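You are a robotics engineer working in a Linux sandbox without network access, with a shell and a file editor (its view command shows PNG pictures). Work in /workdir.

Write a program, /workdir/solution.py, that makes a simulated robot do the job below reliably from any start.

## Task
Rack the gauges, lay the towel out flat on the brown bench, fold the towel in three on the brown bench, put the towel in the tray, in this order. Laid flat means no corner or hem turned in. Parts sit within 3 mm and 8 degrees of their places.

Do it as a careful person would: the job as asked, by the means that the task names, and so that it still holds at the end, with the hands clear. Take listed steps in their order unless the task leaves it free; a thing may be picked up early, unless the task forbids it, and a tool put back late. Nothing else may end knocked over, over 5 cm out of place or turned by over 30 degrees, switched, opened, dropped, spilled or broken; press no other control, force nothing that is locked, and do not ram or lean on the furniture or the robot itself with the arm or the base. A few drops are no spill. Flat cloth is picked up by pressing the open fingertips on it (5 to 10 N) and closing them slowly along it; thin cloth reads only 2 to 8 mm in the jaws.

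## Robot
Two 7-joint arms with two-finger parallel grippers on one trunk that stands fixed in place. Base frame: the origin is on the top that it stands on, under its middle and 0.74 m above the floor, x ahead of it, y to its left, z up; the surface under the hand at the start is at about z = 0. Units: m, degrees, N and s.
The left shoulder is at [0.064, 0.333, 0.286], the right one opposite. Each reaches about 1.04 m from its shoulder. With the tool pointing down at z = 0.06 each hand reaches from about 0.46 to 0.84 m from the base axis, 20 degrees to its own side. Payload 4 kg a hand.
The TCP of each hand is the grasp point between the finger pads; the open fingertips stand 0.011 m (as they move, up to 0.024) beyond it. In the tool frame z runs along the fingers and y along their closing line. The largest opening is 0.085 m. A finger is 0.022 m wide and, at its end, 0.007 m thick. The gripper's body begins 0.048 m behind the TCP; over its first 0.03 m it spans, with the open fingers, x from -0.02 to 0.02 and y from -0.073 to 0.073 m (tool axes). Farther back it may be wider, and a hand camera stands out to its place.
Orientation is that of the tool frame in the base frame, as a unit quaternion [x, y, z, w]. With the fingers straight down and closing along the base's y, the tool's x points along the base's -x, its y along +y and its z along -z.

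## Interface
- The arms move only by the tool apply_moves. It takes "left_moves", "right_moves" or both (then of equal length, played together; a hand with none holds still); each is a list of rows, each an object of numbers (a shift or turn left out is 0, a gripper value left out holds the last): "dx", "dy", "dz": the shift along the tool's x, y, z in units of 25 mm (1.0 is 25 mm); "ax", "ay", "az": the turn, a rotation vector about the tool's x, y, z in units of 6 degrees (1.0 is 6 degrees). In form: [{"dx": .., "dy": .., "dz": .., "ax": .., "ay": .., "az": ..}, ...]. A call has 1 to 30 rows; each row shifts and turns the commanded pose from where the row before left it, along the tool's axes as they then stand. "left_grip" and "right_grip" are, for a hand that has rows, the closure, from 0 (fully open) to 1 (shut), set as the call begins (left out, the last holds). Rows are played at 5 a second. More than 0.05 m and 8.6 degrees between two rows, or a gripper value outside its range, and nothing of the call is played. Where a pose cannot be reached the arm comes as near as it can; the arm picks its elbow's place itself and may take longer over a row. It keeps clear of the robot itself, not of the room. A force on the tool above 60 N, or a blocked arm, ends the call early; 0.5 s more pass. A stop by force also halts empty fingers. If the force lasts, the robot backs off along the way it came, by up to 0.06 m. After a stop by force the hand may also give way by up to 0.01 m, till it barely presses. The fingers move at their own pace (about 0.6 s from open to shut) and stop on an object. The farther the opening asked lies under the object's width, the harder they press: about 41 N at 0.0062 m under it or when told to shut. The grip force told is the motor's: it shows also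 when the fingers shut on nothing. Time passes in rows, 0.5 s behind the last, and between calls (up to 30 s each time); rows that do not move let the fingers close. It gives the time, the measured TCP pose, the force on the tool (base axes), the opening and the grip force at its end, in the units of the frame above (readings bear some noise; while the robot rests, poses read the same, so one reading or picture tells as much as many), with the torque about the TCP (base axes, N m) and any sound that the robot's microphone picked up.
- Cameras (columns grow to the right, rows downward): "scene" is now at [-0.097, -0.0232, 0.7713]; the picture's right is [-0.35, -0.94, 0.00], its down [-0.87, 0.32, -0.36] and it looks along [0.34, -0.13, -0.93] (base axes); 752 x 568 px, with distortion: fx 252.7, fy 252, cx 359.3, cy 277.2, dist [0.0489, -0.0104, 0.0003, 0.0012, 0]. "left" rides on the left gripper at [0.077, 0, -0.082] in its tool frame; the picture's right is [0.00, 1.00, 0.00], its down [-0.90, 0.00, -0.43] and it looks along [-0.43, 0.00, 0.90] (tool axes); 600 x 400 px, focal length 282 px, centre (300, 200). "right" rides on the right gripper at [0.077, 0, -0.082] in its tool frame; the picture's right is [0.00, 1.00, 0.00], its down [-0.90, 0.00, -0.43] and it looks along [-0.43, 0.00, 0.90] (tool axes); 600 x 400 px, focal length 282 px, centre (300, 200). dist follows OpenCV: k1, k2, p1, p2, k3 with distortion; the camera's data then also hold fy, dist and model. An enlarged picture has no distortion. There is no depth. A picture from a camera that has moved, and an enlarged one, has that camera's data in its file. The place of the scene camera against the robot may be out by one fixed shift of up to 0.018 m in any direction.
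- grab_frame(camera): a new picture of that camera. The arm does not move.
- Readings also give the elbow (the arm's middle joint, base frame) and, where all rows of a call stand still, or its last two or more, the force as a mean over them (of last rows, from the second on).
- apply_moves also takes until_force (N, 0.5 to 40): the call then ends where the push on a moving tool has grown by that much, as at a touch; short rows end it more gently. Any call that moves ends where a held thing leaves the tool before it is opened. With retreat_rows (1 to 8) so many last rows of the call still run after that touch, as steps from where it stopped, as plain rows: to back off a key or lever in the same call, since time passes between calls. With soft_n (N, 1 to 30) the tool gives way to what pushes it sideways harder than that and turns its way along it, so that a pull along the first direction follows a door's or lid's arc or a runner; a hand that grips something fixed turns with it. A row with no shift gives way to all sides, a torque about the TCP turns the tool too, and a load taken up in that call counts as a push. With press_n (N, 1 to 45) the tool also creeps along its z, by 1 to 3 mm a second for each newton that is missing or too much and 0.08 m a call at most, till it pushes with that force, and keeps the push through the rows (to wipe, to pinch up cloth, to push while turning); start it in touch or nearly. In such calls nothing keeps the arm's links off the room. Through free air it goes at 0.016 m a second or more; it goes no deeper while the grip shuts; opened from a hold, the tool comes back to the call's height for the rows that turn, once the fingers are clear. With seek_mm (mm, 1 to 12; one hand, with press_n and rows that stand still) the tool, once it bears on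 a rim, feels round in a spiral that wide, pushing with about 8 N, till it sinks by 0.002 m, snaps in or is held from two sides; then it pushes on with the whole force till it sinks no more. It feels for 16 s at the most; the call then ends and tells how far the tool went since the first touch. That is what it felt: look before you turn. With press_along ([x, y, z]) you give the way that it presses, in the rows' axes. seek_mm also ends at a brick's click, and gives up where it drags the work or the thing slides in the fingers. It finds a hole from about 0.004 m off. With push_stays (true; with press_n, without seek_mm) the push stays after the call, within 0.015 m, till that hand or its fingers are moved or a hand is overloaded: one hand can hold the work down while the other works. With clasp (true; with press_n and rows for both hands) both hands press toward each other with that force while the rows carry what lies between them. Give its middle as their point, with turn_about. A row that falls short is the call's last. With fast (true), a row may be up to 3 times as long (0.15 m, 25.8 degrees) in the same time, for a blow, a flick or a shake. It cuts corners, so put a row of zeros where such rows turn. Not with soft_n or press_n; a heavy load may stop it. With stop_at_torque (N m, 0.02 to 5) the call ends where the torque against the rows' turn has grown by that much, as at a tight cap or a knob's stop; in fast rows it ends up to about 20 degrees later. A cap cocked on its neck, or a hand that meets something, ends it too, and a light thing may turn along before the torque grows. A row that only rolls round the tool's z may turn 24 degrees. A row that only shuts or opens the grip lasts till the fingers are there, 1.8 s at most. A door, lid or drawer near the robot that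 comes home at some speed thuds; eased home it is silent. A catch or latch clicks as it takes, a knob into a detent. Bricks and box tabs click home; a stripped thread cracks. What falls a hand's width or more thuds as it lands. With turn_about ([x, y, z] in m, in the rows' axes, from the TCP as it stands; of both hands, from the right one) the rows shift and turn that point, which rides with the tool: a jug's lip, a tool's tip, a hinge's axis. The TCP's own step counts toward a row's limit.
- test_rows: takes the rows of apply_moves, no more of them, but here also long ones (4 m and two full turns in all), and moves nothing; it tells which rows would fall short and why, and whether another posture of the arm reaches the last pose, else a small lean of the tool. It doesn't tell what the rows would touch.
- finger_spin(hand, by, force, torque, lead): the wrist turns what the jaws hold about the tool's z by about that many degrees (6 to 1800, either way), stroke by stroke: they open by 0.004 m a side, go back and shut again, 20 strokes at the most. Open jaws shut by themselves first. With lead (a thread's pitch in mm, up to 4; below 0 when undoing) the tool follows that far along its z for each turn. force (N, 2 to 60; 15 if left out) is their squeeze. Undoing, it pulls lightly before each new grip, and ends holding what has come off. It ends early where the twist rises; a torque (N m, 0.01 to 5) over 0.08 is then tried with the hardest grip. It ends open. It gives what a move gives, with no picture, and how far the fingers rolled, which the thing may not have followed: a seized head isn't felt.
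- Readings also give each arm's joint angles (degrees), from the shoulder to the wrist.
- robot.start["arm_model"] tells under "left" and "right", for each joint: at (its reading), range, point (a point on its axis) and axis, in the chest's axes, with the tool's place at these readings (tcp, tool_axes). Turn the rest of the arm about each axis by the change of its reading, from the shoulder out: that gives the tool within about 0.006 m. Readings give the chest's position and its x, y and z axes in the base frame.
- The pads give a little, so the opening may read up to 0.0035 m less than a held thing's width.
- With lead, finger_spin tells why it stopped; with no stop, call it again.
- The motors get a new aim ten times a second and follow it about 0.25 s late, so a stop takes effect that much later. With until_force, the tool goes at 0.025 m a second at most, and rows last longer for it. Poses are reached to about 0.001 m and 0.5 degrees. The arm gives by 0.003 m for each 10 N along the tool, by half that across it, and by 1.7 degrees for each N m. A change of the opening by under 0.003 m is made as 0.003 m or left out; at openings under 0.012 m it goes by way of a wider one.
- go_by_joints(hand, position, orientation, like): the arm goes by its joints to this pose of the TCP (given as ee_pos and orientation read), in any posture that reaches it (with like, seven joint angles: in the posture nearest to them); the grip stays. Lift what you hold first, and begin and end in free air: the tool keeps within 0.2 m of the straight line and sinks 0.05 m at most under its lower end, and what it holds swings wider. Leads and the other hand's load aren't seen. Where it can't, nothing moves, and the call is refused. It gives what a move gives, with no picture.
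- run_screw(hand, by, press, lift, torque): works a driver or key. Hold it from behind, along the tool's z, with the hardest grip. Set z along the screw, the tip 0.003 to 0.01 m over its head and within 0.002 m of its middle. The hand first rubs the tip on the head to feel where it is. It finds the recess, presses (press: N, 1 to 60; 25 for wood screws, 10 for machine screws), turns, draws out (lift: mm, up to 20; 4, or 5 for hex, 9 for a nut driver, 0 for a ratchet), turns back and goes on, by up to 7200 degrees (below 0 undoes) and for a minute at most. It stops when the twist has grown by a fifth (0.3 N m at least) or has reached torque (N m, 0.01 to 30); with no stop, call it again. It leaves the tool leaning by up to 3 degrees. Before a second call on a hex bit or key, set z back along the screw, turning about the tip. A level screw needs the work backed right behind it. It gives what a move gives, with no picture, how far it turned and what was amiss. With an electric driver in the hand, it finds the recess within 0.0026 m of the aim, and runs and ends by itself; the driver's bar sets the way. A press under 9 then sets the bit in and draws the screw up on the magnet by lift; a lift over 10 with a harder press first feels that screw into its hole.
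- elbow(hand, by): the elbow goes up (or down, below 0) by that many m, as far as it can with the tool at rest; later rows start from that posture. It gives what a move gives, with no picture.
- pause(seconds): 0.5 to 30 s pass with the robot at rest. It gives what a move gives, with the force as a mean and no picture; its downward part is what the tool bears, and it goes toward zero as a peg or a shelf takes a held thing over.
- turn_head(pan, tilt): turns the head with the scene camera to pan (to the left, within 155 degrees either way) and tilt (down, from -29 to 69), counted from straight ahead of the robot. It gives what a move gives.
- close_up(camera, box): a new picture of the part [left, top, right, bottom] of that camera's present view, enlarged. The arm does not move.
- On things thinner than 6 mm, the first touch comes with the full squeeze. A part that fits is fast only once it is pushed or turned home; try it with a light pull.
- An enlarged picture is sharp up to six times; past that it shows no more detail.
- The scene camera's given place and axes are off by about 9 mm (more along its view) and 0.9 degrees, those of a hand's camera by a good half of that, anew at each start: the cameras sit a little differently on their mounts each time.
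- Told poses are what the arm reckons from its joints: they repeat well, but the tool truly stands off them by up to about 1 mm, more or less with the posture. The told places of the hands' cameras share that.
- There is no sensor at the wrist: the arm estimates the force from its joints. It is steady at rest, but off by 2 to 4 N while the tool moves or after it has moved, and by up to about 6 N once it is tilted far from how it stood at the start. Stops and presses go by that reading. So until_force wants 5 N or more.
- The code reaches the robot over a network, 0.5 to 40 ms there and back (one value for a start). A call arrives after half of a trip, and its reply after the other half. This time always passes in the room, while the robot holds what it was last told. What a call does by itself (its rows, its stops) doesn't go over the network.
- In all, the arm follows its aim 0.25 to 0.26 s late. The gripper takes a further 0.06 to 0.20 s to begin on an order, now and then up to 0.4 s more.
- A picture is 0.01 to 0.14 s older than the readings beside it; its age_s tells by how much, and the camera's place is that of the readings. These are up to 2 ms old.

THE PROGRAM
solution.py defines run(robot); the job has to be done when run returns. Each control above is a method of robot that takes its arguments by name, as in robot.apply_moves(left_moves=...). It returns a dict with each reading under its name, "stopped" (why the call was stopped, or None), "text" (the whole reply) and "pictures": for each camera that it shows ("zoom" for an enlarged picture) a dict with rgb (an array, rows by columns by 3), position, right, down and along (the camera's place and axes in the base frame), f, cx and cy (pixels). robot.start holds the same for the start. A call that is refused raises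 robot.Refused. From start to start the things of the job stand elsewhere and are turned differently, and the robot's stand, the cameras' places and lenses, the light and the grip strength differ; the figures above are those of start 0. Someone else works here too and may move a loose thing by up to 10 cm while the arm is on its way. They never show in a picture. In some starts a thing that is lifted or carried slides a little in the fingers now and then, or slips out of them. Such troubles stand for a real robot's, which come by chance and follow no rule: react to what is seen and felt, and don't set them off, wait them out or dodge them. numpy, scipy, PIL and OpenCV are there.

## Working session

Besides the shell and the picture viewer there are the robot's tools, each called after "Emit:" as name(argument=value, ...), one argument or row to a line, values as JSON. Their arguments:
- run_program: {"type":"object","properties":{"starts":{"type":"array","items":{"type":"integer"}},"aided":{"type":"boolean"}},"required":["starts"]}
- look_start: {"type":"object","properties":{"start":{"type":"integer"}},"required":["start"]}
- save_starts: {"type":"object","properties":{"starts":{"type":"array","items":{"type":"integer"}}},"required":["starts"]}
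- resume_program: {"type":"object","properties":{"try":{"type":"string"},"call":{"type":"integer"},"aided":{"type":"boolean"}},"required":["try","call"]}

Start 0 reads:
time_s: 0.0
left_ee_pos: [0.3729, -0.0497, 0.3391]
left_orientation: [0.0, 1.0, 0.0, 0.0]
left_contact_force: [0.0, 0.0, 0.0]
left_moment: [0.0, 0.0, 0.0]
left_width: 0.0853
left_grasp_force: 0.0
left_joint angles: [52.2, 25.0, 3.2, 68.4, -1.3, 86.7, 130.7]
left_elbow: [0.173, 0.192, 0.6671]
right_ee_pos: [0.4171, -0.6266, 0.2877]
right_orientation: [0.0, 1.0, -0.001, 0.001]
right_contact_force: [0.0, 0.0, 0.0]
right_moment: [0.0, 0.0, 0.0]
right_width: 0.0853
right_grasp_force: 0.1
right_joint angles: [-31.9, 22.2, 11.9, 82.5, -4.6, 75.7, -136.0]
right_elbow: [0.1931, -0.419, 0.6749]
chest position: [0.0, 0.0, 0.2857]
chest axes: [[1.0, -0.0002, 0.0], [0.0002, 1.0, 0.0], [0.0, 0.0, 1.0]]
head pan, tilt: [-20.2, 68.8]
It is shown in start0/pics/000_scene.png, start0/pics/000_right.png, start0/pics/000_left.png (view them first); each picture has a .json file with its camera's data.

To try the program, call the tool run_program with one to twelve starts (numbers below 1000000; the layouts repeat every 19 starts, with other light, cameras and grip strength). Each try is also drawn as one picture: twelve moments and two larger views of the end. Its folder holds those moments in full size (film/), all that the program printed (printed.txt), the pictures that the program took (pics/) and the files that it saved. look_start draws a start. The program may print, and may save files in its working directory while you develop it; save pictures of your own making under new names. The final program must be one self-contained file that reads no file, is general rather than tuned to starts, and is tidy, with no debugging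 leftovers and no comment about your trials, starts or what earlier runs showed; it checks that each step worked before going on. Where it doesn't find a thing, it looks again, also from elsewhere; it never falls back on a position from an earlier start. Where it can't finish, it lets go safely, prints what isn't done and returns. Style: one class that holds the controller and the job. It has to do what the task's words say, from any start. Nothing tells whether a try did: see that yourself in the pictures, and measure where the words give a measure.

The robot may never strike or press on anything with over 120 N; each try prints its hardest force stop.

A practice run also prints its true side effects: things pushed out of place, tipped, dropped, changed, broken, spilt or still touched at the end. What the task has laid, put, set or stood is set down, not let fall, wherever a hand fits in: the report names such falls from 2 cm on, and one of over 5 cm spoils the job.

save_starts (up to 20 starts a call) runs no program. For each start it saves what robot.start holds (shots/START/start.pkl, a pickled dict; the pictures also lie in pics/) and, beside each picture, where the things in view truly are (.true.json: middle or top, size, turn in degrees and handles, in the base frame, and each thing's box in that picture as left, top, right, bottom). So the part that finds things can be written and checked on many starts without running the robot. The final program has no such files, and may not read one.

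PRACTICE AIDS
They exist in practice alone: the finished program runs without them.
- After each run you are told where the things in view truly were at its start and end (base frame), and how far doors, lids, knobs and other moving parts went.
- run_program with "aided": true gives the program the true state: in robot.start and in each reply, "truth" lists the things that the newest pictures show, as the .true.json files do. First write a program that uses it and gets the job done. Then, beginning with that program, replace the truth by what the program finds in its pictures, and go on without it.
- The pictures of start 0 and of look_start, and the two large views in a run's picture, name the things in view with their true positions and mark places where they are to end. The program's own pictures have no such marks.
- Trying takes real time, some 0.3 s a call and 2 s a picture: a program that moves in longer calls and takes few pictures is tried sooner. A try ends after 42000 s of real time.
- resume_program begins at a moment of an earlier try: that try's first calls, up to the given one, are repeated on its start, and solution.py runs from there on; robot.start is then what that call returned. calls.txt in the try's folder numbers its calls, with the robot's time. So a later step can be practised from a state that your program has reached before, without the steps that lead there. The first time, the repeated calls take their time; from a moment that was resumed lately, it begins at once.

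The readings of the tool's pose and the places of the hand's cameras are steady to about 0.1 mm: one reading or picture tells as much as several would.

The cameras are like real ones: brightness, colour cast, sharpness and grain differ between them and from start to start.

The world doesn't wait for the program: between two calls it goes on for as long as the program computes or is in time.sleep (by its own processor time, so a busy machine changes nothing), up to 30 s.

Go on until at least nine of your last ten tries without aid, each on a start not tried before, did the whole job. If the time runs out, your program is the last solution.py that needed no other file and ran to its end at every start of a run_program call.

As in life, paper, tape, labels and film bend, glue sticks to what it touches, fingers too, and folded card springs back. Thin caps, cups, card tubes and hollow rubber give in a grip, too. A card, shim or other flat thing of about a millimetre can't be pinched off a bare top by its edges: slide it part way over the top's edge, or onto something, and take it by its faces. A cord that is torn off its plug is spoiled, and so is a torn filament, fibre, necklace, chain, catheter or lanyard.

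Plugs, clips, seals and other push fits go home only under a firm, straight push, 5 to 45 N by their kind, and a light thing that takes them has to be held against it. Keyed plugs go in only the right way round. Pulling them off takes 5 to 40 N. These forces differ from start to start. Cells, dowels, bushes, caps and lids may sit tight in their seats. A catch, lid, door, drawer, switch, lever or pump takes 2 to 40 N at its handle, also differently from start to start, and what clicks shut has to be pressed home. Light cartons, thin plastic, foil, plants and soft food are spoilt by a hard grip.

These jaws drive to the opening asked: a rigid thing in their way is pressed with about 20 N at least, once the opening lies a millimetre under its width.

```bash
cd /workdir; ls -laR . | head -60; for f in start0/pics/*.json; do echo $f; cat $f; echo; done; nproc; free -g; python3 -c "import cv2, scipy, numpy; print(cv2.__version__, scipy.__version__, numpy.__version__)"
```

```text
.:
total 16
drwxr-xr-x  4 agent agent 4096 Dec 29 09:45 .
drwxr-xr-x 22 root  root  4096 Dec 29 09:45 ..
drwxr-xr-x  2 agent agent 4096 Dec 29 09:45 pics
drwxr-xr-x  3 agent agent 4096 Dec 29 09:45 start0

./pics:
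total 8
drwxr-xr-x 2 agent agent 4096 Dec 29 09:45 .
drwxr-xr-x 4 agent agent 4096 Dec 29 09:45 ..

./start0:
total 12
drwxr-xr-x 3 agent agent 4096 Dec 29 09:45 .
drwxr-xr-x 4 agent agent 4096 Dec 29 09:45 ..
drwxr-xr-x 2 agent agent 4096 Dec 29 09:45 pics

./start0/pics:
total 1116
drwxr-xr-x 2 agent agent   4096 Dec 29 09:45 .
drwxr-xr-x 3 agent agent   4096 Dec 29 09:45 ..
-rw-r--r-- 1 agent agent    196 Jan  1  1970 000_left.json
-rw-r--r-- 1 agent agent 318007 Jan  1  1970 000_left.png
-rw-r--r-- 1 agent agent    197 Jan  1  1970 000_right.json
-rw-r--r-- 1 agent agent 266560 Jan  1  1970 000_right.png
-rw-r--r-- 1 agent agent    277 Jan  1  1970 000_scene.json
-rw-r--r-- 1 agent agent 530627 Jan  1  1970 000_scene.png
start0/pics/000_left.json
{"position": [0.2961, -0.0492, 0.4206], "right": [-0.0003, 1.0, 0.0004], "down": [0.9024, 0.0001, 0.4311], "along": [0.4311, 0.0005, -0.9024], "f": 281.5, "cx": 300.0, "cy": 200.0, "age_s": 0.043}
start0/pics/000_right.json
{"position": [0.3397, -0.6262, 0.3693], "right": [0.0003, 1.0, -0.0015], "down": [0.9019, 0.0004, 0.4319], "along": [0.4319, -0.0014, -0.9019], "f": 281.5, "cx": 300.0, "cy": 200.0, "age_s": 0.024}
start0/pics/000_scene.json
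{"position": [-0.097, -0.0232, 0.7713], "right": [-0.3462, -0.9381, 0.0], "down": [-0.8744, 0.3227, -0.3624], "along": [0.3399, -0.1255, -0.932], "f": 252.7, "cx": 359.3, "cy": 277.2, "fy": 252.0, "dist": [0.0489, -0.0104, 0.0003, 0.0012, 0], "model": "radial", "age_s": 0.049}
2
               total        used        free      shared  buff/cache   available
Mem:               3           0           3           0           0           3
Swap:              0           0           0
4.12.0 1.16.1 2.3.5
```

View /workdir/start0/pics/000_scene.png

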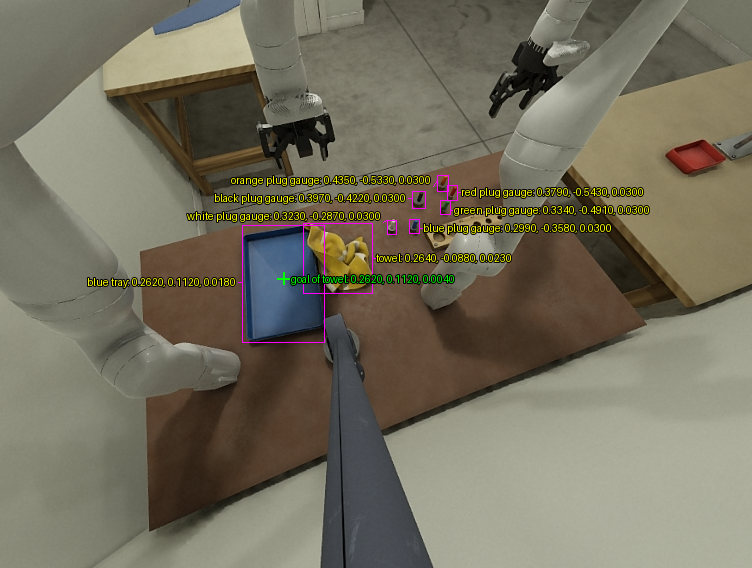

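View /workdir/start0/pics/000_right.png

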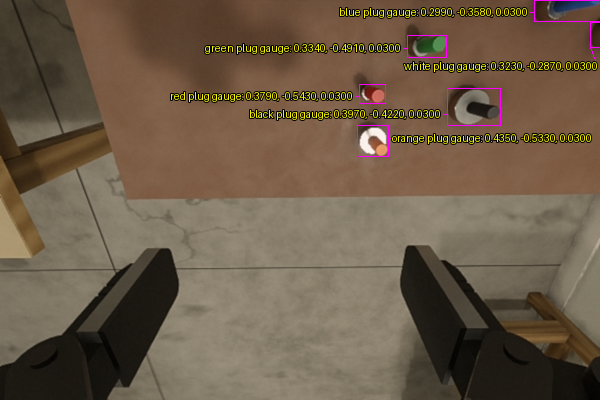

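View /workdir/start0/pics/000_left.png

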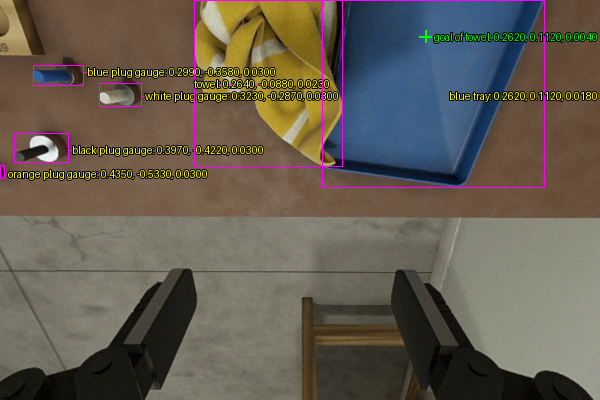

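Emit:
save_starts(
  starts=[0,1,2,3,4,5,6,7,8,9,10,11,12,13,14,15,16,17,18],
)

```text
shots/0: start.pkl, pics/000_scene.true.json, pics/000_right.true.json, pics/000_left.true.json
shots/1: start.pkl, pics/000_scene.true.json, pics/000_right.true.json, pics/000_left.true.json
shots/2: start.pkl, pics/000_scene.true.json, pics/000_right.true.json, pics/000_left.true.json
shots/3: start.pkl, pics/000_scene.true.json, pics/000_right.true.json, pics/000_left.true.json
shots/4: start.pkl, pics/000_scene.true.json, pics/000_right.true.json, pics/000_left.true.json
shots/5: start.pkl, pics/000_scene.true.json, pics/000_right.true.json, pics/000_left.true.json
shots/6: start.pkl, pics/000_scene.true.json, pics/000_right.true.json, pics/000_left.true.json
shots/7: start.pkl, pics/000_scene.true.json, pics/000_right.true.json, pics/000_left.true.json
shots/8: start.pkl, pics/000_scene.true.json, pics/000_right.true.json, pics/000_left.true.json
shots/9: start.pkl, pics/000_scene.true.json, pics/000_right.true.json, pics/000_left.true.json
shots/10: start.pkl, pics/000_scene.true.json, pics/000_right.true.json, pics/000_left.true.json
shots/11: start.pkl, pics/000_scene.true.json, pics/000_right.true.json, pics/000_left.true.json
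shots/12: start.pkl, pics/000_scene.true.json, pics/000_right.true.json, pics/000_left.true.json
shots/13: start.pkl, pics/000_scene.true.json, pics/000_right.true.json, pics/000_left.true.json
shots/14: start.pkl, pics/000_scene.true.json, pics/000_right.true.json, pics/000_left.true.json
shots/15: start.pkl, pics/000_scene.true.json, pics/000_right.true.json, pics/000_left.true.json
shots/16: start.pkl, pics/000_scene.true.json, pics/000_right.true.json, pics/000_left.true.json
shots/17: start.pkl, pics/000_scene.true.json, pics/000_right.true.json, pics/000_left.true.json
shots/18: start.pkl, pics/000_scene.true.json, pics/000_right.true.json, pics/000_left.true.json
```

```bash
cd /workdir; ls shots/0 shots/0/pics; cat shots/0/pics/000_scene.true.json; echo; python3 -c "
import pickle
d=pickle.load(open('shots/0/start.pkl','rb'))
for k,v in d.items():
    if k=='pictures':
        for c,p in v.items(): print(c,{a:(b if a!='rgb' else b.shape) for a,b in p.items()})
    else: print(k,':',v)
"
```

```text
shots/0:
pics
start.pkl

shots/0/pics:
000_left.json
000_left.png
000_left.true.json
000_right.json
000_right.png
000_right.true.json
000_scene.json
000_scene.png
000_scene.true.json
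{"time_s": 0.0, "things": [{"name": "red plug gauge", "centre": [0.379, -0.543, 0.03], "size": [0.016, 0.016, 0.06], "yaw": -62.0, "tilt": 0, "foot_top_z": [0.0, 0.06], "box": [447, 185, 457, 200]}, {"name": "green plug gauge", "centre": [0.334, -0.491, 0.03], "size": [0.02, 0.02, 0.06], "yaw": -141.0, "tilt": 0, "foot_top_z": [0.0, 0.06], "box": [440, 200, 450, 214]}, {"name": "blue plug gauge", "centre": [0.299, -0.358, 0.03], "size": [0.024, 0.024, 0.06], "yaw": 44.0, "tilt": 0, "foot_top_z": [0.0, 0.06], "box": [409, 219, 419, 233]}, {"name": "white plug gauge", "centre": [0.323, -0.287, 0.03], "size": [0.028, 0.028, 0.06], "yaw": -49.0, "tilt": 0, "foot_top_z": [0.0, 0.06], "box": [387, 220, 396, 234]}, {"name": "orange plug gauge", "centre": [0.435, -0.533, 0.03], "size": [0.032, 0.032, 0.06], "yaw": 52.0, "tilt": 0, "foot_top_z": [0.0, 0.06], "box": [437, 175, 448, 191]}, {"name": "black plug gauge", "centre": [0.397, -0.422, 0.03], "size": [0.039, 0.039, 0.06], "yaw": -169.0, "tilt": 0, "foot_top_z": [0.0, 0.06], "box": [412, 191, 425, 208]}, {"name": "towel", "centre": [0.264, -0.088, 0.023], "corners": [[0.407, 0.0, 0.049], [0.166, -0.025, 0.019], [0.167, -0.146, 0.021], [0.321, -0.171, 0.015]], "top_z": 0.069, "own_corners": [[0.289, -0.18, 0.003], [0.206, -0.097, 0.003], [0.208, -0.097, 0.058], [0.407, 0.0, 0.049]], "lies_open": 0.27, "box": [303, 223, 372, 293]}, {"name": "brown bench", "top": [0.145, -0.17, 0.0], "size": [1.38, 0.73], "yaw": 90.0}, {"name": "tray", "top": [0.262, 0.112, 0.004], "size": [0.214, 0.344], "yaw": 82.0}, {"name": "blue tray", "centre": [0.262, 0.112, 0.018], "size": [0.22, 0.35, 0.035], "yaw": 82.0, "tilt": 0, "foot_top_z": [0.0, 0.035], "box": [242, 225, 324, 342]}]}
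stopped : None
text : time_s: 0.0
left_ee_pos: [0.3729, -0.0497, 0.3391]
left_orientation: [0.0, 1.0, 0.0, 0.0]
left_contact_force: [0.0, 0.0, 0.0]
left_moment: [0.0, 0.0, 0.0]
left_width: 0.0853
left_grasp_force: 0.0
left_joint angles: [52.2, 25.0, 3.2, 68.4, -1.3, 86.7, 130.7]
left_elbow: [0.173, 0.192, 0.6671]
right_ee_pos: [0.4171, -0.6266, 0.2877]
right_orientation: [0.0, 1.0, -0.001, 0.001]
right_contact_force: [0.0, 0.0, 0.0]
right_moment: [0.0, 0.0, 0.0]
right_width: 0.0853
right_grasp_force: 0.1
right_joint angles: [-31.9, 22.2, 11.9, 82.5, -4.6, 75.7, -136.0]
right_elbow: [0.1931, -0.419, 0.6749]
chest position: [0.0, 0.0, 0.2857]
chest axes: [[1.0, -0.0002, 0.0], [0.0002, 1.0, 0.0], [0.0, 0.0, 1.0]]
head pan, tilt: [-20.2, 68.8]
time_s : 0.0
left_ee_pos : [0.3729, -0.0497, 0.3391]
left_orientation : [0.0, 1.0, 0.0, 0.0]
left_contact_force : [0.0, 0.0, 0.0]
left_moment : [0.0, 0.0, 0.0]
left_width : 0.0853
left_grasp_force : 0.0
left_joint angles : [52.2, 25.0, 3.2, 68.4, -1.3, 86.7, 130.7]
left_elbow : [0.173, 0.192, 0.6671]
right_ee_pos : [0.4171, -0.6266, 0.2877]
right_orientation : [0.0, 1.0, -0.001, 0.001]
right_contact_force : [0.0, 0.0, 0.0]
right_moment : [0.0, 0.0, 0.0]
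right_width : 0.0853
right_grasp_force : 0.1
right_joint angles : [-31.9, 22.2, 11.9, 82.5, -4.6, 75.7, -136.0]
right_elbow : [0.1931, -0.419, 0.6749]
chest position : [0.0, 0.0, 0.2857]
chest axes : [[1.0, -0.0002, 0.0], [0.0002, 1.0, 0.0], [0.0, 0.0, 1.0]]
head pan, tilt : [-20.2, 68.8]
scene {'position': array([-0.097 , -0.0232,  0.7713]), 'right': array([-0.3462, -0.9381,  0.    ]), 'down': array([-0.8744,  0.3227, -0.3624]), 'along': array([ 0.3399, -0.1255, -0.932 ]), 'f': 252.7, 'cx': 359.3, 'cy': 277.2, 'fy': 252.0, 'dist': array([ 0.0489, -0.0104,  0.0003,  0.0012,  0.    ]), 'model': 'radial', 'age_s': 0.049, 'rgb': (568, 752, 3)}
right {'position': array([ 0.3397, -0.6262,  0.3693]), 'right': array([ 3.0e-04,  1.0e+00, -1.5e-03]), 'down': array([9.019e-01, 4.000e-04, 4.319e-01]), 'along': array([ 0.4319, -0.0014, -0.9019]), 'f': 281.5, 'cx': 300.0, 'cy': 200.0, 'age_s': 0.024, 'rgb': (400, 600, 3)}
left {'position': array([ 0.2961, -0.0492,  0.4206]), 'right': array([-3.e-04,  1.e+00,  4.e-04]), 'down': array([9.024e-01, 1.000e-04, 4.311e-01]), 'along': array([ 4.311e-01,  5.000e-04, -9.024e-01]), 'f': 281.5, 'cx': 300.0, 'cy': 200.0, 'age_s': 0.043, 'rgb': (400, 600, 3)}
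arm_model : {'left': {'at': [52.22, 25.0, 3.17, 68.35, -1.33, 86.69, 130.72], 'range': [[-175.0, 175.0], [-126.0, 126.0], [-175.0, 175.0], [2.0, 145.0], [-175.0, 175.0], [-117.0, 117.0], [-175.0, 175.0]], 'point': [[0.06, 0.33, -0.1283], [0.0642, 0.3333, 0.0], [0.1237, 0.2669, 0.1907], [0.1734, 0.1925, 0.3812], [0.3043, 0.0307, 0.369], [0.3732, -0.0496, 0.3629], [0.3731, -0.0497, 0.1955]], 'axis': [[0.0, 0.0, -1.0], [0.7904, 0.6126, 0.0], [0.2589, -0.334, 0.9063], [0.7585, 0.6513, 0.0234], [0.6514, -0.7565, -0.0578], [0.7578, 0.6525, 0.0001], [0.0001, 0.0001, -1.0]], 'slides': [False, False, False, False, False, False, False], 'tcp': [0.3731, -0.0496, 0.0534], 'tool_axes': [[-1.0, -0.0003, -0.0001], [-0.0003, 1.0, 0.0001], [0.0001, 0.0001, -1.0]]}, 'right': {'at': [-31.86, 22.2, 11.86, 82.48, -4.57, 75.69, -136.04], 'range': [[-175.0, 175.0], [-126.0, 126.0], [-175.0, 175.0], [2.0, 145.0], [-175.0, 175.0], [-117.0, 117.0], [-175.0, 175.0]], 'point': [[0.06, -0.33, -0.1283], [0.0572, -0.3346, 0.0], [0.1213, -0.3819, 0.1948], [0.1931, -0.4192, 0.3891], [0.3428, -0.5549, 0.3375], [0.4168, -0.6261, 0.3115], [0.4171, -0.6263, 0.144]], 'axis': [[0.0, 0.0, 1.0], [0.5279, 0.8493, 0.0], [-0.3209, 0.1995, -0.9259], [0.6782, 0.7307, -0.0776], [-0.6974, 0.6733, 0.2455], [0.6945, 0.7195, -0.0003], [-0.001, 0.0015, 1.0]], 'slides': [False, False, False, False, False, False, False], 'tcp': [0.4173, -0.6265, 0.002], 'tool_axes': [[-1.0, 0.0005, -0.001], [0.0005, 1.0, -0.0015], [0.001, -0.0015, -1.0]]}}
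```

```bash
cd /workdir; python3 -c "
import json,pickle
for s in range(19):
    d=pickle.load(open(f'shots/{s}/start.pkl','rb'))
    print('=====',s,d['left_ee_pos'],d['right_ee_pos'],d['head pan, tilt'],d['chest position'],d['pictures']['scene']['position'], d['left_joint angles'], d['right_joint angles'])
    seen={}
    for c in ['scene','left','right']:
        for t in json.load(open(f'shots/{s}/pics/000_{c}.true.json'))['things']:
            seen.setdefault(t['name'],t)
    for n,t in seen.items():
        print('  ',n,{k:v for k,v in t.items() if k not in('name','box','tilt','foot_top_z','own_corners','corners')})
"
```

```text
===== 0 [0.3729, -0.0497, 0.3391] [0.4171, -0.6266, 0.2877] [-20.2, 68.8] [0.0, 0.0, 0.2857] [-0.097  -0.0232  0.7713] [52.2, 25.0, 3.2, 68.4, -1.3, 86.7, 130.7] [-31.9, 22.2, 11.9, 82.5, -4.6, 75.7, -136.0]
   red plug gauge {'centre': [0.379, -0.543, 0.03], 'size': [0.016, 0.016, 0.06], 'yaw': -62.0}
   green plug gauge {'centre': [0.334, -0.491, 0.03], 'size': [0.02, 0.02, 0.06], 'yaw': -141.0}
   blue plug gauge {'centre': [0.299, -0.358, 0.03], 'size': [0.024, 0.024, 0.06], 'yaw': 44.0}
   white plug gauge {'centre': [0.323, -0.287, 0.03], 'size': [0.028, 0.028, 0.06], 'yaw': -49.0}
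   orange plug gauge {'centre': [0.435, -0.533, 0.03], 'size': [0.032, 0.032, 0.06], 'yaw': 52.0}
   black plug gauge {'centre': [0.397, -0.422, 0.03], 'size': [0.039, 0.039, 0.06], 'yaw': -169.0}
   towel {'centre': [0.264, -0.088, 0.023], 'top_z': 0.069, 'lies_open': 0.27}
   brown bench {'top': [0.145, -0.17, 0.0], 'size': [1.38, 0.73], 'yaw': 90.0}
   tray {'top': [0.262, 0.112, 0.004], 'size': [0.214, 0.344], 'yaw': 82.0}
   blue tray {'centre': [0.262, 0.112, 0.018], 'size': [0.22, 0.35, 0.035], 'yaw': 82.0}
===== 1 [0.4087, 0.2115, 0.2742] [0.4482, -0.101, 0.2864] [15.1, 68.8] [-0.0001, 0.0, 0.2856] [-0.0953  0.0175  0.7713] [-15.5, 14.6, -42.6, 100.2, 10.6, 69.1, 150.1] [10.1, 23.6, -30.3, 84.0, 11.9, 75.7, 138.7]
   red plug gauge {'centre': [0.412, -0.247, 0.03], 'size': [0.016, 0.016, 0.06], 'yaw': -120.0}
   green plug gauge {'centre': [0.349, -0.336, 0.03], 'size': [0.02, 0.02, 0.06], 'yaw': 67.0}
   blue plug gauge {'centre': [0.317, -0.104, 0.03], 'size': [0.024, 0.024, 0.06], 'yaw': -162.0}
   white plug gauge {'centre': [0.472, -0.171, 0.03], 'size': [0.028, 0.028, 0.06], 'yaw': -97.0}
   orange plug gauge {'centre': [0.434, -0.394, 0.03], 'size': [0.032, 0.032, 0.06], 'yaw': -122.0}
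   black plug gauge {'centre': [0.46, -0.01, 0.03], 'size': [0.039, 0.039, 0.06], 'yaw': -155.0}
   towel {'centre': [0.335, 0.159, 0.019], 'top_z': 0.061, 'lies_open': 0.33}
   brown bench {'top': [0.145, 0.13, 0.0], 'size': [1.38, 0.73], 'yaw': 90.0}
===== 2 [0.5001, 0.213, 0.2494] [0.4394, -0.1363, 0.3519] [15.5, 68.8] [-0.0001, -0.0, 0.2858] [-0.0954  0.018   0.7712] [-17.2, 31.5, -51.3, 87.5, 25.3, 73.2, 142.6] [3.5, 18.7, -33.7, 79.0, 10.4, 85.4, 143.3]
   red plug gauge {'centre': [0.306, -0.296, 0.03], 'size': [0.016, 0.016, 0.06], 'yaw': 114.0}
   green plug gauge {'centre': [0.39, -0.269, 0.03], 'size': [0.02, 0.02, 0.06], 'yaw': 24.0}
   blue plug gauge {'centre': [0.31, -0.245, 0.03], 'size': [0.024, 0.024, 0.06], 'yaw': 163.0}
   white plug gauge {'centre': [0.259, -0.009, 0.03], 'size': [0.028, 0.028, 0.06], 'yaw': 86.0}
   orange plug gauge {'centre': [0.361, -0.389, 0.03], 'size': [0.032, 0.032, 0.06], 'yaw': 6.0}
   black plug gauge {'centre': [0.394, -0.109, 0.03], 'size': [0.039, 0.039, 0.06], 'yaw': 164.0}
   towel {'centre': [0.219, 0.104, 0.019], 'top_z': 0.06, 'lies_open': 0.32}
   brown bench {'top': [0.145, 0.13, 0.0], 'size': [1.38, 0.73], 'yaw': 90.0}
===== 3 [0.5069, 0.5134, 0.2847] [0.3757, -0.0135, 0.3104] [21.1, 68.8] [0.0001, -0.0, 0.2859] [-0.0974  0.0242  0.7712] [2.3, 27.8, 40.2, 79.6, -17.8, 79.0, -142.0] [43.5, 19.4, -2.0, 82.2, 0.7, 78.4, 134.5]
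   red plug gauge {'centre': [0.315, -0.075, 0.03], 'size': [0.016, 0.016, 0.06], 'yaw': -103.0}
   green plug gauge {'centre': [0.367, 0.001, 0.03], 'size': [0.02, 0.02, 0.06], 'yaw': 33.0}
   blue plug gauge {'centre': [0.247, 0.044, 0.03], 'size': [0.024, 0.024, 0.06], 'yaw': 140.0}
   white plug gauge {'centre': [0.307, 0.065, 0.03], 'size': [0.028, 0.028, 0.06], 'yaw': -152.0}
   orange plug gauge {'centre': [0.388, -0.117, 0.03], 'size': [0.032, 0.032, 0.06], 'yaw': 157.0}
   black plug gauge {'centre': [0.4, -0.369, 0.03], 'size': [0.039, 0.039, 0.06], 'yaw': -117.0}
   towel {'centre': [0.286, 0.169, 0.02], 'top_z': 0.065, 'lies_open': 0.36}
   brown bench {'top': [0.145, 0.18, 0.0], 'size': [1.38, 0.73], 'yaw': 90.0}
   blue tray {'centre': [0.168, 0.566, 0.018], 'size': [0.22, 0.35, 0.035], 'yaw': 80.0}
===== 4 [0.4964, 0.2992, 0.3205] [0.4259, -0.1729, 0.3443] [15.4, 68.8] [-0.0001, 0.0003, 0.2857] [-0.0953  0.0177  0.7713] [-37.6, 34.8, -74.1, 81.0, 33.2, 88.5, 145.9] [-10.4, 16.9, -45.4, 84.9, 12.0, 83.2, 144.8]
   red plug gauge {'centre': [0.165, -0.365, 0.03], 'size': [0.016, 0.016, 0.06], 'yaw': -111.0}
   green plug gauge {'centre': [0.375, -0.267, 0.03], 'size': [0.02, 0.02, 0.06], 'yaw': -114.0}
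   blue plug gauge {'centre': [0.363, -0.104, 0.03], 'size': [0.024, 0.024, 0.06], 'yaw': 67.0}
   white plug gauge {'centre': [0.33, -0.297, 0.03], 'size': [0.028, 0.028, 0.06], 'yaw': 87.0}
   orange plug gauge {'centre': [0.431, -0.286, 0.03], 'size': [0.032, 0.032, 0.06], 'yaw': -158.0}
   black plug gauge {'centre': [0.372, -0.013, 0.03], 'size': [0.039, 0.039, 0.06], 'yaw': -163.0}
   towel {'centre': [0.243, 0.138, 0.023], 'top_z': 0.073, 'lies_open': 0.29}
   brown bench {'top': [0.145, 0.13, 0.0], 'size': [1.38, 0.73], 'yaw': 90.0}
   tray {'top': [0.269, 0.564, 0.004], 'size': [0.214, 0.344], 'yaw': 103.0}
===== 5 [0.4555, 0.4161, 0.2884] [0.3688, -0.0724, 0.3312] [14.8, 68.8] [-0.0, 0.0001, 0.2857] [-0.0951  0.0171  0.7713] [39.4, 28.9, 79.7, 94.8, -28.7, 80.8, -136.2] [19.2, 14.8, -26.9, 86.6, 6.7, 80.3, 133.5]
   red plug gauge {'centre': [0.339, -0.075, 0.03], 'size': [0.016, 0.016, 0.06], 'yaw': -78.0}
   green plug gauge {'centre': [0.286, -0.317, 0.03], 'size': [0.02, 0.02, 0.06], 'yaw': -69.0}
   blue plug gauge {'centre': [0.288, -0.036, 0.03], 'size': [0.024, 0.024, 0.06], 'yaw': 52.0}
   white plug gauge {'centre': [0.346, -0.027, 0.03], 'size': [0.028, 0.028, 0.06], 'yaw': -160.0}
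   orange plug gauge {'centre': [0.433, -0.265, 0.03], 'size': [0.032, 0.032, 0.06], 'yaw': -81.0}
   black plug gauge {'centre': [0.374, -0.198, 0.03], 'size': [0.039, 0.039, 0.06], 'yaw': -27.0}
   towel {'centre': [0.282, 0.107, 0.022], 'top_z': 0.072, 'lies_open': 0.31}
   brown bench {'top': [0.145, 0.13, 0.0], 'size': [1.38, 0.73], 'yaw': 90.0}
   blue tray {'centre': [0.162, 0.563, 0.018], 'size': [0.22, 0.35, 0.035], 'yaw': 103.0}
===== 6 [0.3757, -0.0281, 0.2681] [0.3679, -0.5078, 0.3357] [-16.2, 68.4] [-0.0, -0.0001, 0.2858] [-0.0949 -0.0189  0.7718] [36.4, 26.1, -18.7, 81.4, 8.4, 73.8, 124.2] [-2.7, 6.3, 31.2, 95.3, -3.3, 79.3, -145.5]
   red plug gauge {'centre': [0.412, -0.355, 0.03], 'size': [0.016, 0.016, 0.06], 'yaw': -138.0}
   green plug gauge {'centre': [0.47, -0.438, 0.03], 'size': [0.02, 0.02, 0.06], 'yaw': 152.0}
   blue plug gauge {'centre': [0.374, -0.414, 0.03], 'size': [0.024, 0.024, 0.06], 'yaw': -121.0}
   white plug gauge {'centre': [0.314, -0.38, 0.03], 'size': [0.028, 0.028, 0.06], 'yaw': 136.0}
   orange plug gauge {'centre': [0.395, -0.69, 0.03], 'size': [0.032, 0.032, 0.06], 'yaw': -115.0}
   black plug gauge {'centre': [0.349, -0.508, 0.03], 'size': [0.039, 0.039, 0.06], 'yaw': 91.0}
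   towel {'centre': [0.275, -0.1, 0.021], 'top_z': 0.066, 'lies_open': 0.29}
   brown bench {'top': [0.145, -0.17, 0.0], 'size': [1.38, 0.73], 'yaw': 90.0}
   tray {'top': [0.284, 0.092, 0.004], 'size': [0.214, 0.344], 'yaw': 87.0}
   blue tray {'centre': [0.284, 0.092, 0.018], 'size': [0.22, 0.35, 0.035], 'yaw': 87.0}
===== 7 [0.5434, -0.0079, 0.3345] [0.4196, -0.5048, 0.2942] [-18.0, 70.8] [-0.0002, 0.0002, 0.2856] [-0.0997 -0.0195  0.769 ] [31.8, 41.9, -8.9, 40.4, 6.0, 98.0, 142.4] [3.6, 15.1, 38.6, 94.3, -9.7, 74.1, -143.3]
   red plug gauge {'centre': [0.322, -0.44, 0.03], 'size': [0.016, 0.016, 0.06], 'yaw': -61.0}
   green plug gauge {'centre': [0.322, -0.376, 0.03], 'size': [0.02, 0.02, 0.06], 'yaw': -121.0}
   blue plug gauge {'centre': [0.334, -0.627, 0.03], 'size': [0.024, 0.024, 0.06], 'yaw': 147.0}
   white plug gauge {'centre': [0.41, -0.337, 0.03], 'size': [0.028, 0.028, 0.06], 'yaw': -157.0}
   orange plug gauge {'centre': [0.372, -0.573, 0.03], 'size': [0.032, 0.032, 0.06], 'yaw': -94.0}
   black plug gauge {'centre': [0.323, -0.318, 0.03], 'size': [0.039, 0.039, 0.06], 'yaw': 48.0}
   towel {'centre': [0.218, -0.158, 0.023], 'top_z': 0.073, 'lies_open': 0.29}
   brown bench {'top': [0.145, -0.17, 0.0], 'size': [1.38, 0.73], 'yaw': 90.0}
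   tray {'top': [0.297, 0.148, 0.004], 'size': [0.214, 0.344], 'yaw': 92.0}
   blue tray {'centre': [0.297, 0.148, 0.018], 'size': [0.22, 0.35, 0.035], 'yaw': 92.0}
===== 8 [0.4364, 0.1434, 0.3141] [0.4956, -0.2233, 0.2667] [14.5, 68.8] [0.0001, -0.0001, 0.2858] [-0.095   0.0168  0.7713] [8.5, 17.4, -24.3, 86.1, 7.2, 78.1, 146.8] [-20.9, 31.1, -55.8, 86.6, 26.2, 76.1, 142.6]
   red plug gauge {'centre': [0.403, -0.178, 0.03], 'size': [0.016, 0.016, 0.06], 'yaw': 3.0}
   green plug gauge {'centre': [0.356, -0.292, 0.03], 'size': [0.02, 0.02, 0.06], 'yaw': 8.0}
   blue plug gauge {'centre': [0.39, -0.472, 0.03], 'size': [0.024, 0.024, 0.06], 'yaw': -125.0}
   white plug gauge {'centre': [0.402, -0.051, 0.03], 'size': [0.028, 0.028, 0.06], 'yaw': 84.0}
   orange plug gauge {'centre': [0.283, -0.468, 0.03], 'size': [0.032, 0.032, 0.06], 'yaw': -164.0}
   black plug gauge {'centre': [0.309, -0.059, 0.03], 'size': [0.039, 0.039, 0.06], 'yaw': -178.0}
   towel {'centre': [0.225, 0.085, 0.018], 'top_z': 0.058, 'lies_open': 0.33}
   brown bench {'top': [0.145, 0.13, 0.0], 'size': [1.38, 0.73], 'yaw': 90.0}
   tray {'top': [0.297, 0.519, 0.004], 'size': [0.214, 0.344], 'yaw': 104.0}
===== 9 [0.4537, -0.0752, 0.3533] [0.3991, -0.536, 0.3046] [-16.1, 69.9] [-0.0, -0.0, 0.2859] [-0.0977 -0.0179  0.7699] [52.7, 37.1, 17.5, 46.1, -10.5, 98.0, 139.9] [-5.1, 13.7, 33.6, 93.2, -7.8, 75.5, -140.0]
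   red plug gauge {'centre': [0.228, -0.331, 0.03], 'size': [0.016, 0.016, 0.06], 'yaw': 75.0}
   green plug gauge {'centre': [0.36, -0.725, 0.03], 'size': [0.02, 0.02, 0.06], 'yaw': -27.0}
   blue plug gauge {'centre': [0.367, -0.241, 0.03], 'size': [0.024, 0.024, 0.06], 'yaw': -100.0}
   white plug gauge {'centre': [0.404, -0.614, 0.03], 'size': [0.028, 0.028, 0.06], 'yaw': -99.0}
   orange plug gauge {'centre': [0.352, -0.319, 0.03], 'size': [0.032, 0.032, 0.06], 'yaw': 153.0}
   black plug gauge {'centre': [0.362, -0.528, 0.03], 'size': [0.039, 0.039, 0.06], 'yaw': -139.0}
   towel {'centre': [0.314, -0.196, 0.019], 'top_z': 0.051, 'lies_open': 0.31}
   brown bench {'top': [0.145, -0.17, 0.0], 'size': [1.38, 0.73], 'yaw': 90.0}
   tray {'top': [0.279, 0.11, 0.004], 'size': [0.214, 0.344], 'yaw': 89.0}
   blue tray {'centre': [0.279, 0.11, 0.018], 'size': [0.22, 0.35, 0.035], 'yaw': 89.0}
===== 10 [0.4469, 0.1071, 0.2581] [0.4988, -0.3347, 0.2578] [-32.4, 68.8] [-0.0002, 0.0004, 0.2859] [-0.1035 -0.0356  0.7713] [7.0, 25.1, -33.9, 88.4, 14.4, 71.0, 136.8] [38.1, 27.7, 59.3, 92.3, -24.6, 74.2, -154.8]
   red plug gauge {'centre': [0.184, -0.146, 0.03], 'size': [0.016, 0.016, 0.06], 'yaw': -12.0}
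   green plug gauge {'centre': [0.285, -0.311, 0.03], 'size': [0.02, 0.02, 0.06], 'yaw': 142.0}
   blue plug gauge {'centre': [0.327, -0.215, 0.03], 'size': [0.024, 0.024, 0.06], 'yaw': 98.0}
   white plug gauge {'centre': [0.192, -0.402, 0.03], 'size': [0.028, 0.028, 0.06], 'yaw': -92.0}
   orange plug gauge {'centre': [0.182, -0.291, 0.03], 'size': [0.032, 0.032, 0.06], 'yaw': 2.0}
   black plug gauge {'centre': [0.266, -0.191, 0.03], 'size': [0.039, 0.039, 0.06], 'yaw': 58.0}
   towel {'centre': [0.307, 0.045, 0.02], 'top_z': 0.063, 'lies_open': 0.31}
   brown bench {'top': [0.265, 0.131, 0.0], 'size': [1.38, 0.73], 'yaw': 45.0}
   tray {'top': [0.56, 0.242, 0.004], 'size': [0.214, 0.344], 'yaw': 48.0}
   blue tray {'centre': [0.56, 0.242, 0.018], 'size': [0.22, 0.35, 0.035], 'yaw': 48.0}
===== 11 [0.5275, 0.4474, 0.2493] [0.4542, -0.0728, 0.2477] [16.4, 68.8] [0.0001, 0.0, 0.2858] [-0.0956  0.0189  0.7713] [22.6, 36.6, 64.3, 84.8, -33.1, 79.3, -136.7] [18.0, 26.7, -23.0, 85.2, 10.7, 70.1, 137.5]
   red plug gauge {'centre': [0.35, -0.354, 0.03], 'size': [0.016, 0.016, 0.06], 'yaw': 178.0}
   green plug gauge {'centre': [0.325, -0.487, 0.03], 'size': [0.02, 0.02, 0.06], 'yaw': -65.0}
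   blue plug gauge {'centre': [0.423, 0.07, 0.03], 'size': [0.024, 0.024, 0.06], 'yaw': 118.0}
   white plug gauge {'centre': [0.406, -0.121, 0.03], 'size': [0.028, 0.028, 0.06], 'yaw': -45.0}
   orange plug gauge {'centre': [0.338, -0.07, 0.03], 'size': [0.032, 0.032, 0.06], 'yaw': 29.0}
   black plug gauge {'centre': [0.34, -0.233, 0.03], 'size': [0.039, 0.039, 0.06], 'yaw': -149.0}
   towel {'centre': [0.289, 0.17, 0.021], 'top_z': 0.067, 'lies_open': 0.31}
   brown bench {'top': [0.145, 0.13, 0.0], 'size': [1.38, 0.73], 'yaw': 90.0}
   blue tray {'centre': [0.189, 0.54, 0.018], 'size': [0.22, 0.35, 0.035], 'yaw': 88.0}
===== 12 [0.4811, 0.253, 0.3054] [0.4383, -0.1385, 0.3489] [12.3, 68.8] [0.0001, -0.0001, 0.2857] [-0.0945  0.0144  0.7713] [-18.3, 21.8, -41.5, 85.6, 14.6, 78.1, 155.9] [4.5, 18.0, -31.5, 79.9, 9.4, 84.5, 144.3]
   red plug gauge {'centre': [0.351, -0.2, 0.03], 'size': [0.016, 0.016, 0.06], 'yaw': 118.0}
   green plug gauge {'centre': [0.361, 0.019, 0.03], 'size': [0.02, 0.02, 0.06], 'yaw': 85.0}
   blue plug gauge {'centre': [0.423, -0.241, 0.03], 'size': [0.024, 0.024, 0.06], 'yaw': -61.0}
   white plug gauge {'centre': [0.346, -0.063, 0.03], 'size': [0.028, 0.028, 0.06], 'yaw': -7.0}
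   orange plug gauge {'centre': [0.381, -0.451, 0.03], 'size': [0.032, 0.032, 0.06], 'yaw': 80.0}
   black plug gauge {'centre': [0.37, -0.378, 0.03], 'size': [0.039, 0.039, 0.06], 'yaw': 136.0}
   towel {'centre': [0.275, 0.097, 0.023], 'top_z': 0.073, 'lies_open': 0.28}
   brown bench {'top': [0.145, 0.13, 0.0], 'size': [1.38, 0.73], 'yaw': 90.0}
===== 13 [0.473, 0.2673, 0.286] [0.4347, -0.15, 0.2605] [16.0, 68.8] [0.0001, -0.0001, 0.2858] [-0.0955  0.0185  0.7712] [-30.9, 26.8, -59.7, 89.8, 23.6, 77.0, 148.6] [-1.0, 21.2, -36.7, 93.9, 13.3, 69.2, 141.4]
   red plug gauge {'centre': [0.297, -0.39, 0.03], 'size': [0.016, 0.016, 0.06], 'yaw': -58.0}
   green plug gauge {'centre': [0.38, -0.317, 0.03], 'size': [0.02, 0.02, 0.06], 'yaw': -123.0}
   blue plug gauge {'centre': [0.373, -0.255, 0.03], 'size': [0.024, 0.024, 0.06], 'yaw': 157.0}
   white plug gauge {'centre': [0.43, 0.028, 0.03], 'size': [0.028, 0.028, 0.06], 'yaw': 31.0}
   orange plug gauge {'centre': [0.408, -0.116, 0.03], 'size': [0.032, 0.032, 0.06], 'yaw': 66.0}
   black plug gauge {'centre': [0.335, -0.18, 0.03], 'size': [0.039, 0.039, 0.06], 'yaw': -91.0}
   towel {'centre': [0.286, 0.184, 0.023], 'top_z': 0.071, 'lies_open': 0.28}
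   brown bench {'top': [0.145, 0.13, 0.0], 'size': [1.38, 0.73], 'yaw': 90.0}
===== 14 [0.4878, 0.3939, 0.2543] [0.4546, -0.0708, 0.2686] [13.4, 68.8] [-0.0001, -0.0001, 0.2858] [-0.0948  0.0155  0.7713] [32.8, 28.4, 63.1, 94.1, -26.2, 73.9, -145.0] [18.7, 25.8, -22.4, 82.5, 10.0, 73.5, 138.1]
   red plug gauge {'centre': [0.362, -0.254, 0.03], 'size': [0.016, 0.016, 0.06], 'yaw': 53.0}
   green plug gauge {'centre': [0.428, -0.171, 0.03], 'size': [0.02, 0.02, 0.06], 'yaw': -101.0}
   blue plug gauge {'centre': [0.472, -0.119, 0.03], 'size': [0.024, 0.024, 0.06], 'yaw': -62.0}
   white plug gauge {'centre': [0.484, 0.045, 0.03], 'size': [0.028, 0.028, 0.06], 'yaw': 163.0}
   orange plug gauge {'centre': [0.389, -0.108, 0.03], 'size': [0.032, 0.032, 0.06], 'yaw': -79.0}
   black plug gauge {'centre': [0.429, -0.355, 0.03], 'size': [0.039, 0.039, 0.06], 'yaw': -29.0}
   towel {'centre': [0.223, 0.183, 0.02], 'top_z': 0.068, 'lies_open': 0.3}
   brown bench {'top': [0.145, 0.13, 0.0], 'size': [1.38, 0.73], 'yaw': 90.0}
   blue tray {'centre': [0.218, 0.555, 0.018], 'size': [0.22, 0.35, 0.035], 'yaw': 94.0}
===== 15 [0.4178, 0.4679, 0.262] [0.374, 0.0396, 0.3202] [18.2, 71.1] [-0.0, -0.0001, 0.2857] [-0.1003  0.0197  0.7687] [14.4, 15.3, 45.5, 101.5, -11.8, 68.0, -145.5] [50.5, 24.2, 1.7, 73.0, -0.7, 82.8, 131.1]
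   red plug gauge {'centre': [0.308, -0.12, 0.03], 'size': [0.016, 0.016, 0.06], 'yaw': 48.0}
   green plug gauge {'centre': [0.289, -0.277, 0.03], 'size': [0.02, 0.02, 0.06], 'yaw': -129.0}
   blue plug gauge {'centre': [0.392, -0.001, 0.03], 'size': [0.024, 0.024, 0.06], 'yaw': -22.0}
   white plug gauge {'centre': [0.418, -0.242, 0.03], 'size': [0.028, 0.028, 0.06], 'yaw': 157.0}
   orange plug gauge {'centre': [0.423, -0.058, 0.03], 'size': [0.032, 0.032, 0.06], 'yaw': 137.0}
   black plug gauge {'centre': [0.36, -0.128, 0.03], 'size': [0.039, 0.039, 0.06], 'yaw': -157.0}
   towel {'centre': [0.328, 0.138, 0.02], 'top_z': 0.059, 'lies_open': 0.32}
   brown bench {'top': [0.145, 0.18, 0.0], 'size': [1.38, 0.73], 'yaw': 90.0}
   blue tray {'centre': [0.191, 0.586, 0.018], 'size': [0.22, 0.35, 0.035], 'yaw': 100.0}
===== 16 [0.4514, -0.0871, 0.3018] [0.4077, -0.6326, 0.2853] [-18.8, 66.9] [-0.0002, -0.0001, 0.2858] [-0.0933 -0.0227  0.7735] [51.0, 37.7, 9.7, 53.7, -5.9, 89.0, 136.8] [-34.9, 21.9, 9.4, 83.3, -3.6, 75.2, -135.6]
   red plug gauge {'centre': [0.147, 0.111, 0.03], 'size': [0.016, 0.016, 0.06], 'yaw': 6.0}
   green plug gauge {'centre': [0.157, 0.07, 0.03], 'size': [0.02, 0.02, 0.06], 'yaw': 26.0}
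   blue plug gauge {'centre': [0.111, 0.167, 0.03], 'size': [0.024, 0.024, 0.06], 'yaw': -157.0}
   white plug gauge {'centre': [0.135, -0.07, 0.03], 'size': [0.028, 0.028, 0.06], 'yaw': 100.0}
   orange plug gauge {'centre': [0.043, 0.185, 0.03], 'size': [0.032, 0.032, 0.06], 'yaw': -7.0}
   black plug gauge {'centre': [0.188, -0.158, 0.03], 'size': [0.039, 0.039, 0.06], 'yaw': 57.0}
   towel {'centre': [0.24, -0.32, 0.02], 'top_z': 0.067, 'lies_open': 0.29}
   brown bench {'top': [0.305, -0.28, 0.0], 'size': [1.38, 0.73], 'yaw': -90.0}
   blue tray {'centre': [0.162, -0.574, 0.018], 'size': [0.22, 0.35, 0.035], 'yaw': -109.0}
===== 17 [0.4135, 0.3525, 0.2943] [0.3749, -0.0357, 0.3153] [17.0, 68.8] [-0.0001, 0.0, 0.286] [-0.0958  0.0196  0.7713] [118.4, -47.3, 72.1, 102.4, 44.7, 94.4, 130.4] [38.6, 17.3, -6.1, 84.5, 2.0, 78.4, 135.3]
   red plug gauge {'centre': [0.36, -0.235, 0.03], 'size': [0.016, 0.016, 0.06], 'yaw': -120.0}
   green plug gauge {'centre': [0.285, -0.272, 0.03], 'size': [0.02, 0.02, 0.06], 'yaw': 146.0}
   blue plug gauge {'centre': [0.436, -0.223, 0.03], 'size': [0.024, 0.024, 0.06], 'yaw': 68.0}
   white plug gauge {'centre': [0.367, -0.11, 0.03], 'size': [0.028, 0.028, 0.06], 'yaw': -94.0}
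   orange plug gauge {'centre': [0.413, -0.289, 0.03], 'size': [0.032, 0.032, 0.06], 'yaw': 91.0}
   black plug gauge {'centre': [0.297, -0.378, 0.03], 'size': [0.039, 0.039, 0.06], 'yaw': 65.0}
   towel {'centre': [0.245, 0.239, 0.018], 'top_z': 0.057, 'lies_open': 0.33}
   brown bench {'top': [0.145, 0.18, 0.0], 'size': [1.38, 0.73], 'yaw': 90.0}
   blue tray {'centre': [0.256, 0.587, 0.018], 'size': [0.22, 0.35, 0.035], 'yaw': 93.0}
===== 18 [0.3893, 0.2448, 0.341] [0.4374, -0.1401, 0.3025] [13.1, 68.8] [-0.0001, 0.0, 0.2857] [-0.0947  0.0152  0.7713] [-46.4, 32.7, -98.2, 94.4, 32.4, 90.6, 127.0] [0.1, 20.3, -37.4, 87.0, 12.4, 76.9, 141.4]
   red plug gauge {'centre': [0.423, -0.31, 0.03], 'size': [0.016, 0.016, 0.06], 'yaw': 166.0}
   green plug gauge {'centre': [0.401, -0.131, 0.03], 'size': [0.02, 0.02, 0.06], 'yaw': -20.0}
   blue plug gauge {'centre': [0.35, -0.234, 0.03], 'size': [0.024, 0.024, 0.06], 'yaw': -47.0}
   white plug gauge {'centre': [0.422, -0.074, 0.03], 'size': [0.028, 0.028, 0.06], 'yaw': 120.0}
   orange plug gauge {'centre': [0.408, -0.214, 0.03], 'size': [0.032, 0.032, 0.06], 'yaw': 26.0}
   black plug gauge {'centre': [0.333, -0.076, 0.03], 'size': [0.039, 0.039, 0.06], 'yaw': 82.0}
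   towel {'centre': [0.269, 0.126, 0.021], 'top_z': 0.063, 'lies_open': 0.29}
   brown bench {'top': [0.145, 0.13, 0.0], 'size': [1.38, 0.73], 'yaw': 90.0}
```

```bash
cd /workdir; mkdir -p v; python3 -c "
import pickle,cv2,numpy as np
for g in range(0,19,4):
    ims=[]
    for s in range(g,g+4):
        if s<19:
            d=pickle.load(open(f'shots/{s}/start.pkl','rb'))
            im=d['pictures']['scene']['rgb'][:,:,::-1].copy()
            cv2.putText(im,str(s),(10,30),0,1,(0,0,255),2)
        else: im=np.zeros_like(ims[0])
        ims.append(im)
    cv2.imwrite(f'v/sc{g}.png',np.vstack([np.hstack(ims[:2]),np.hstack(ims[2:])]))
"
```

```text
(no output)
```

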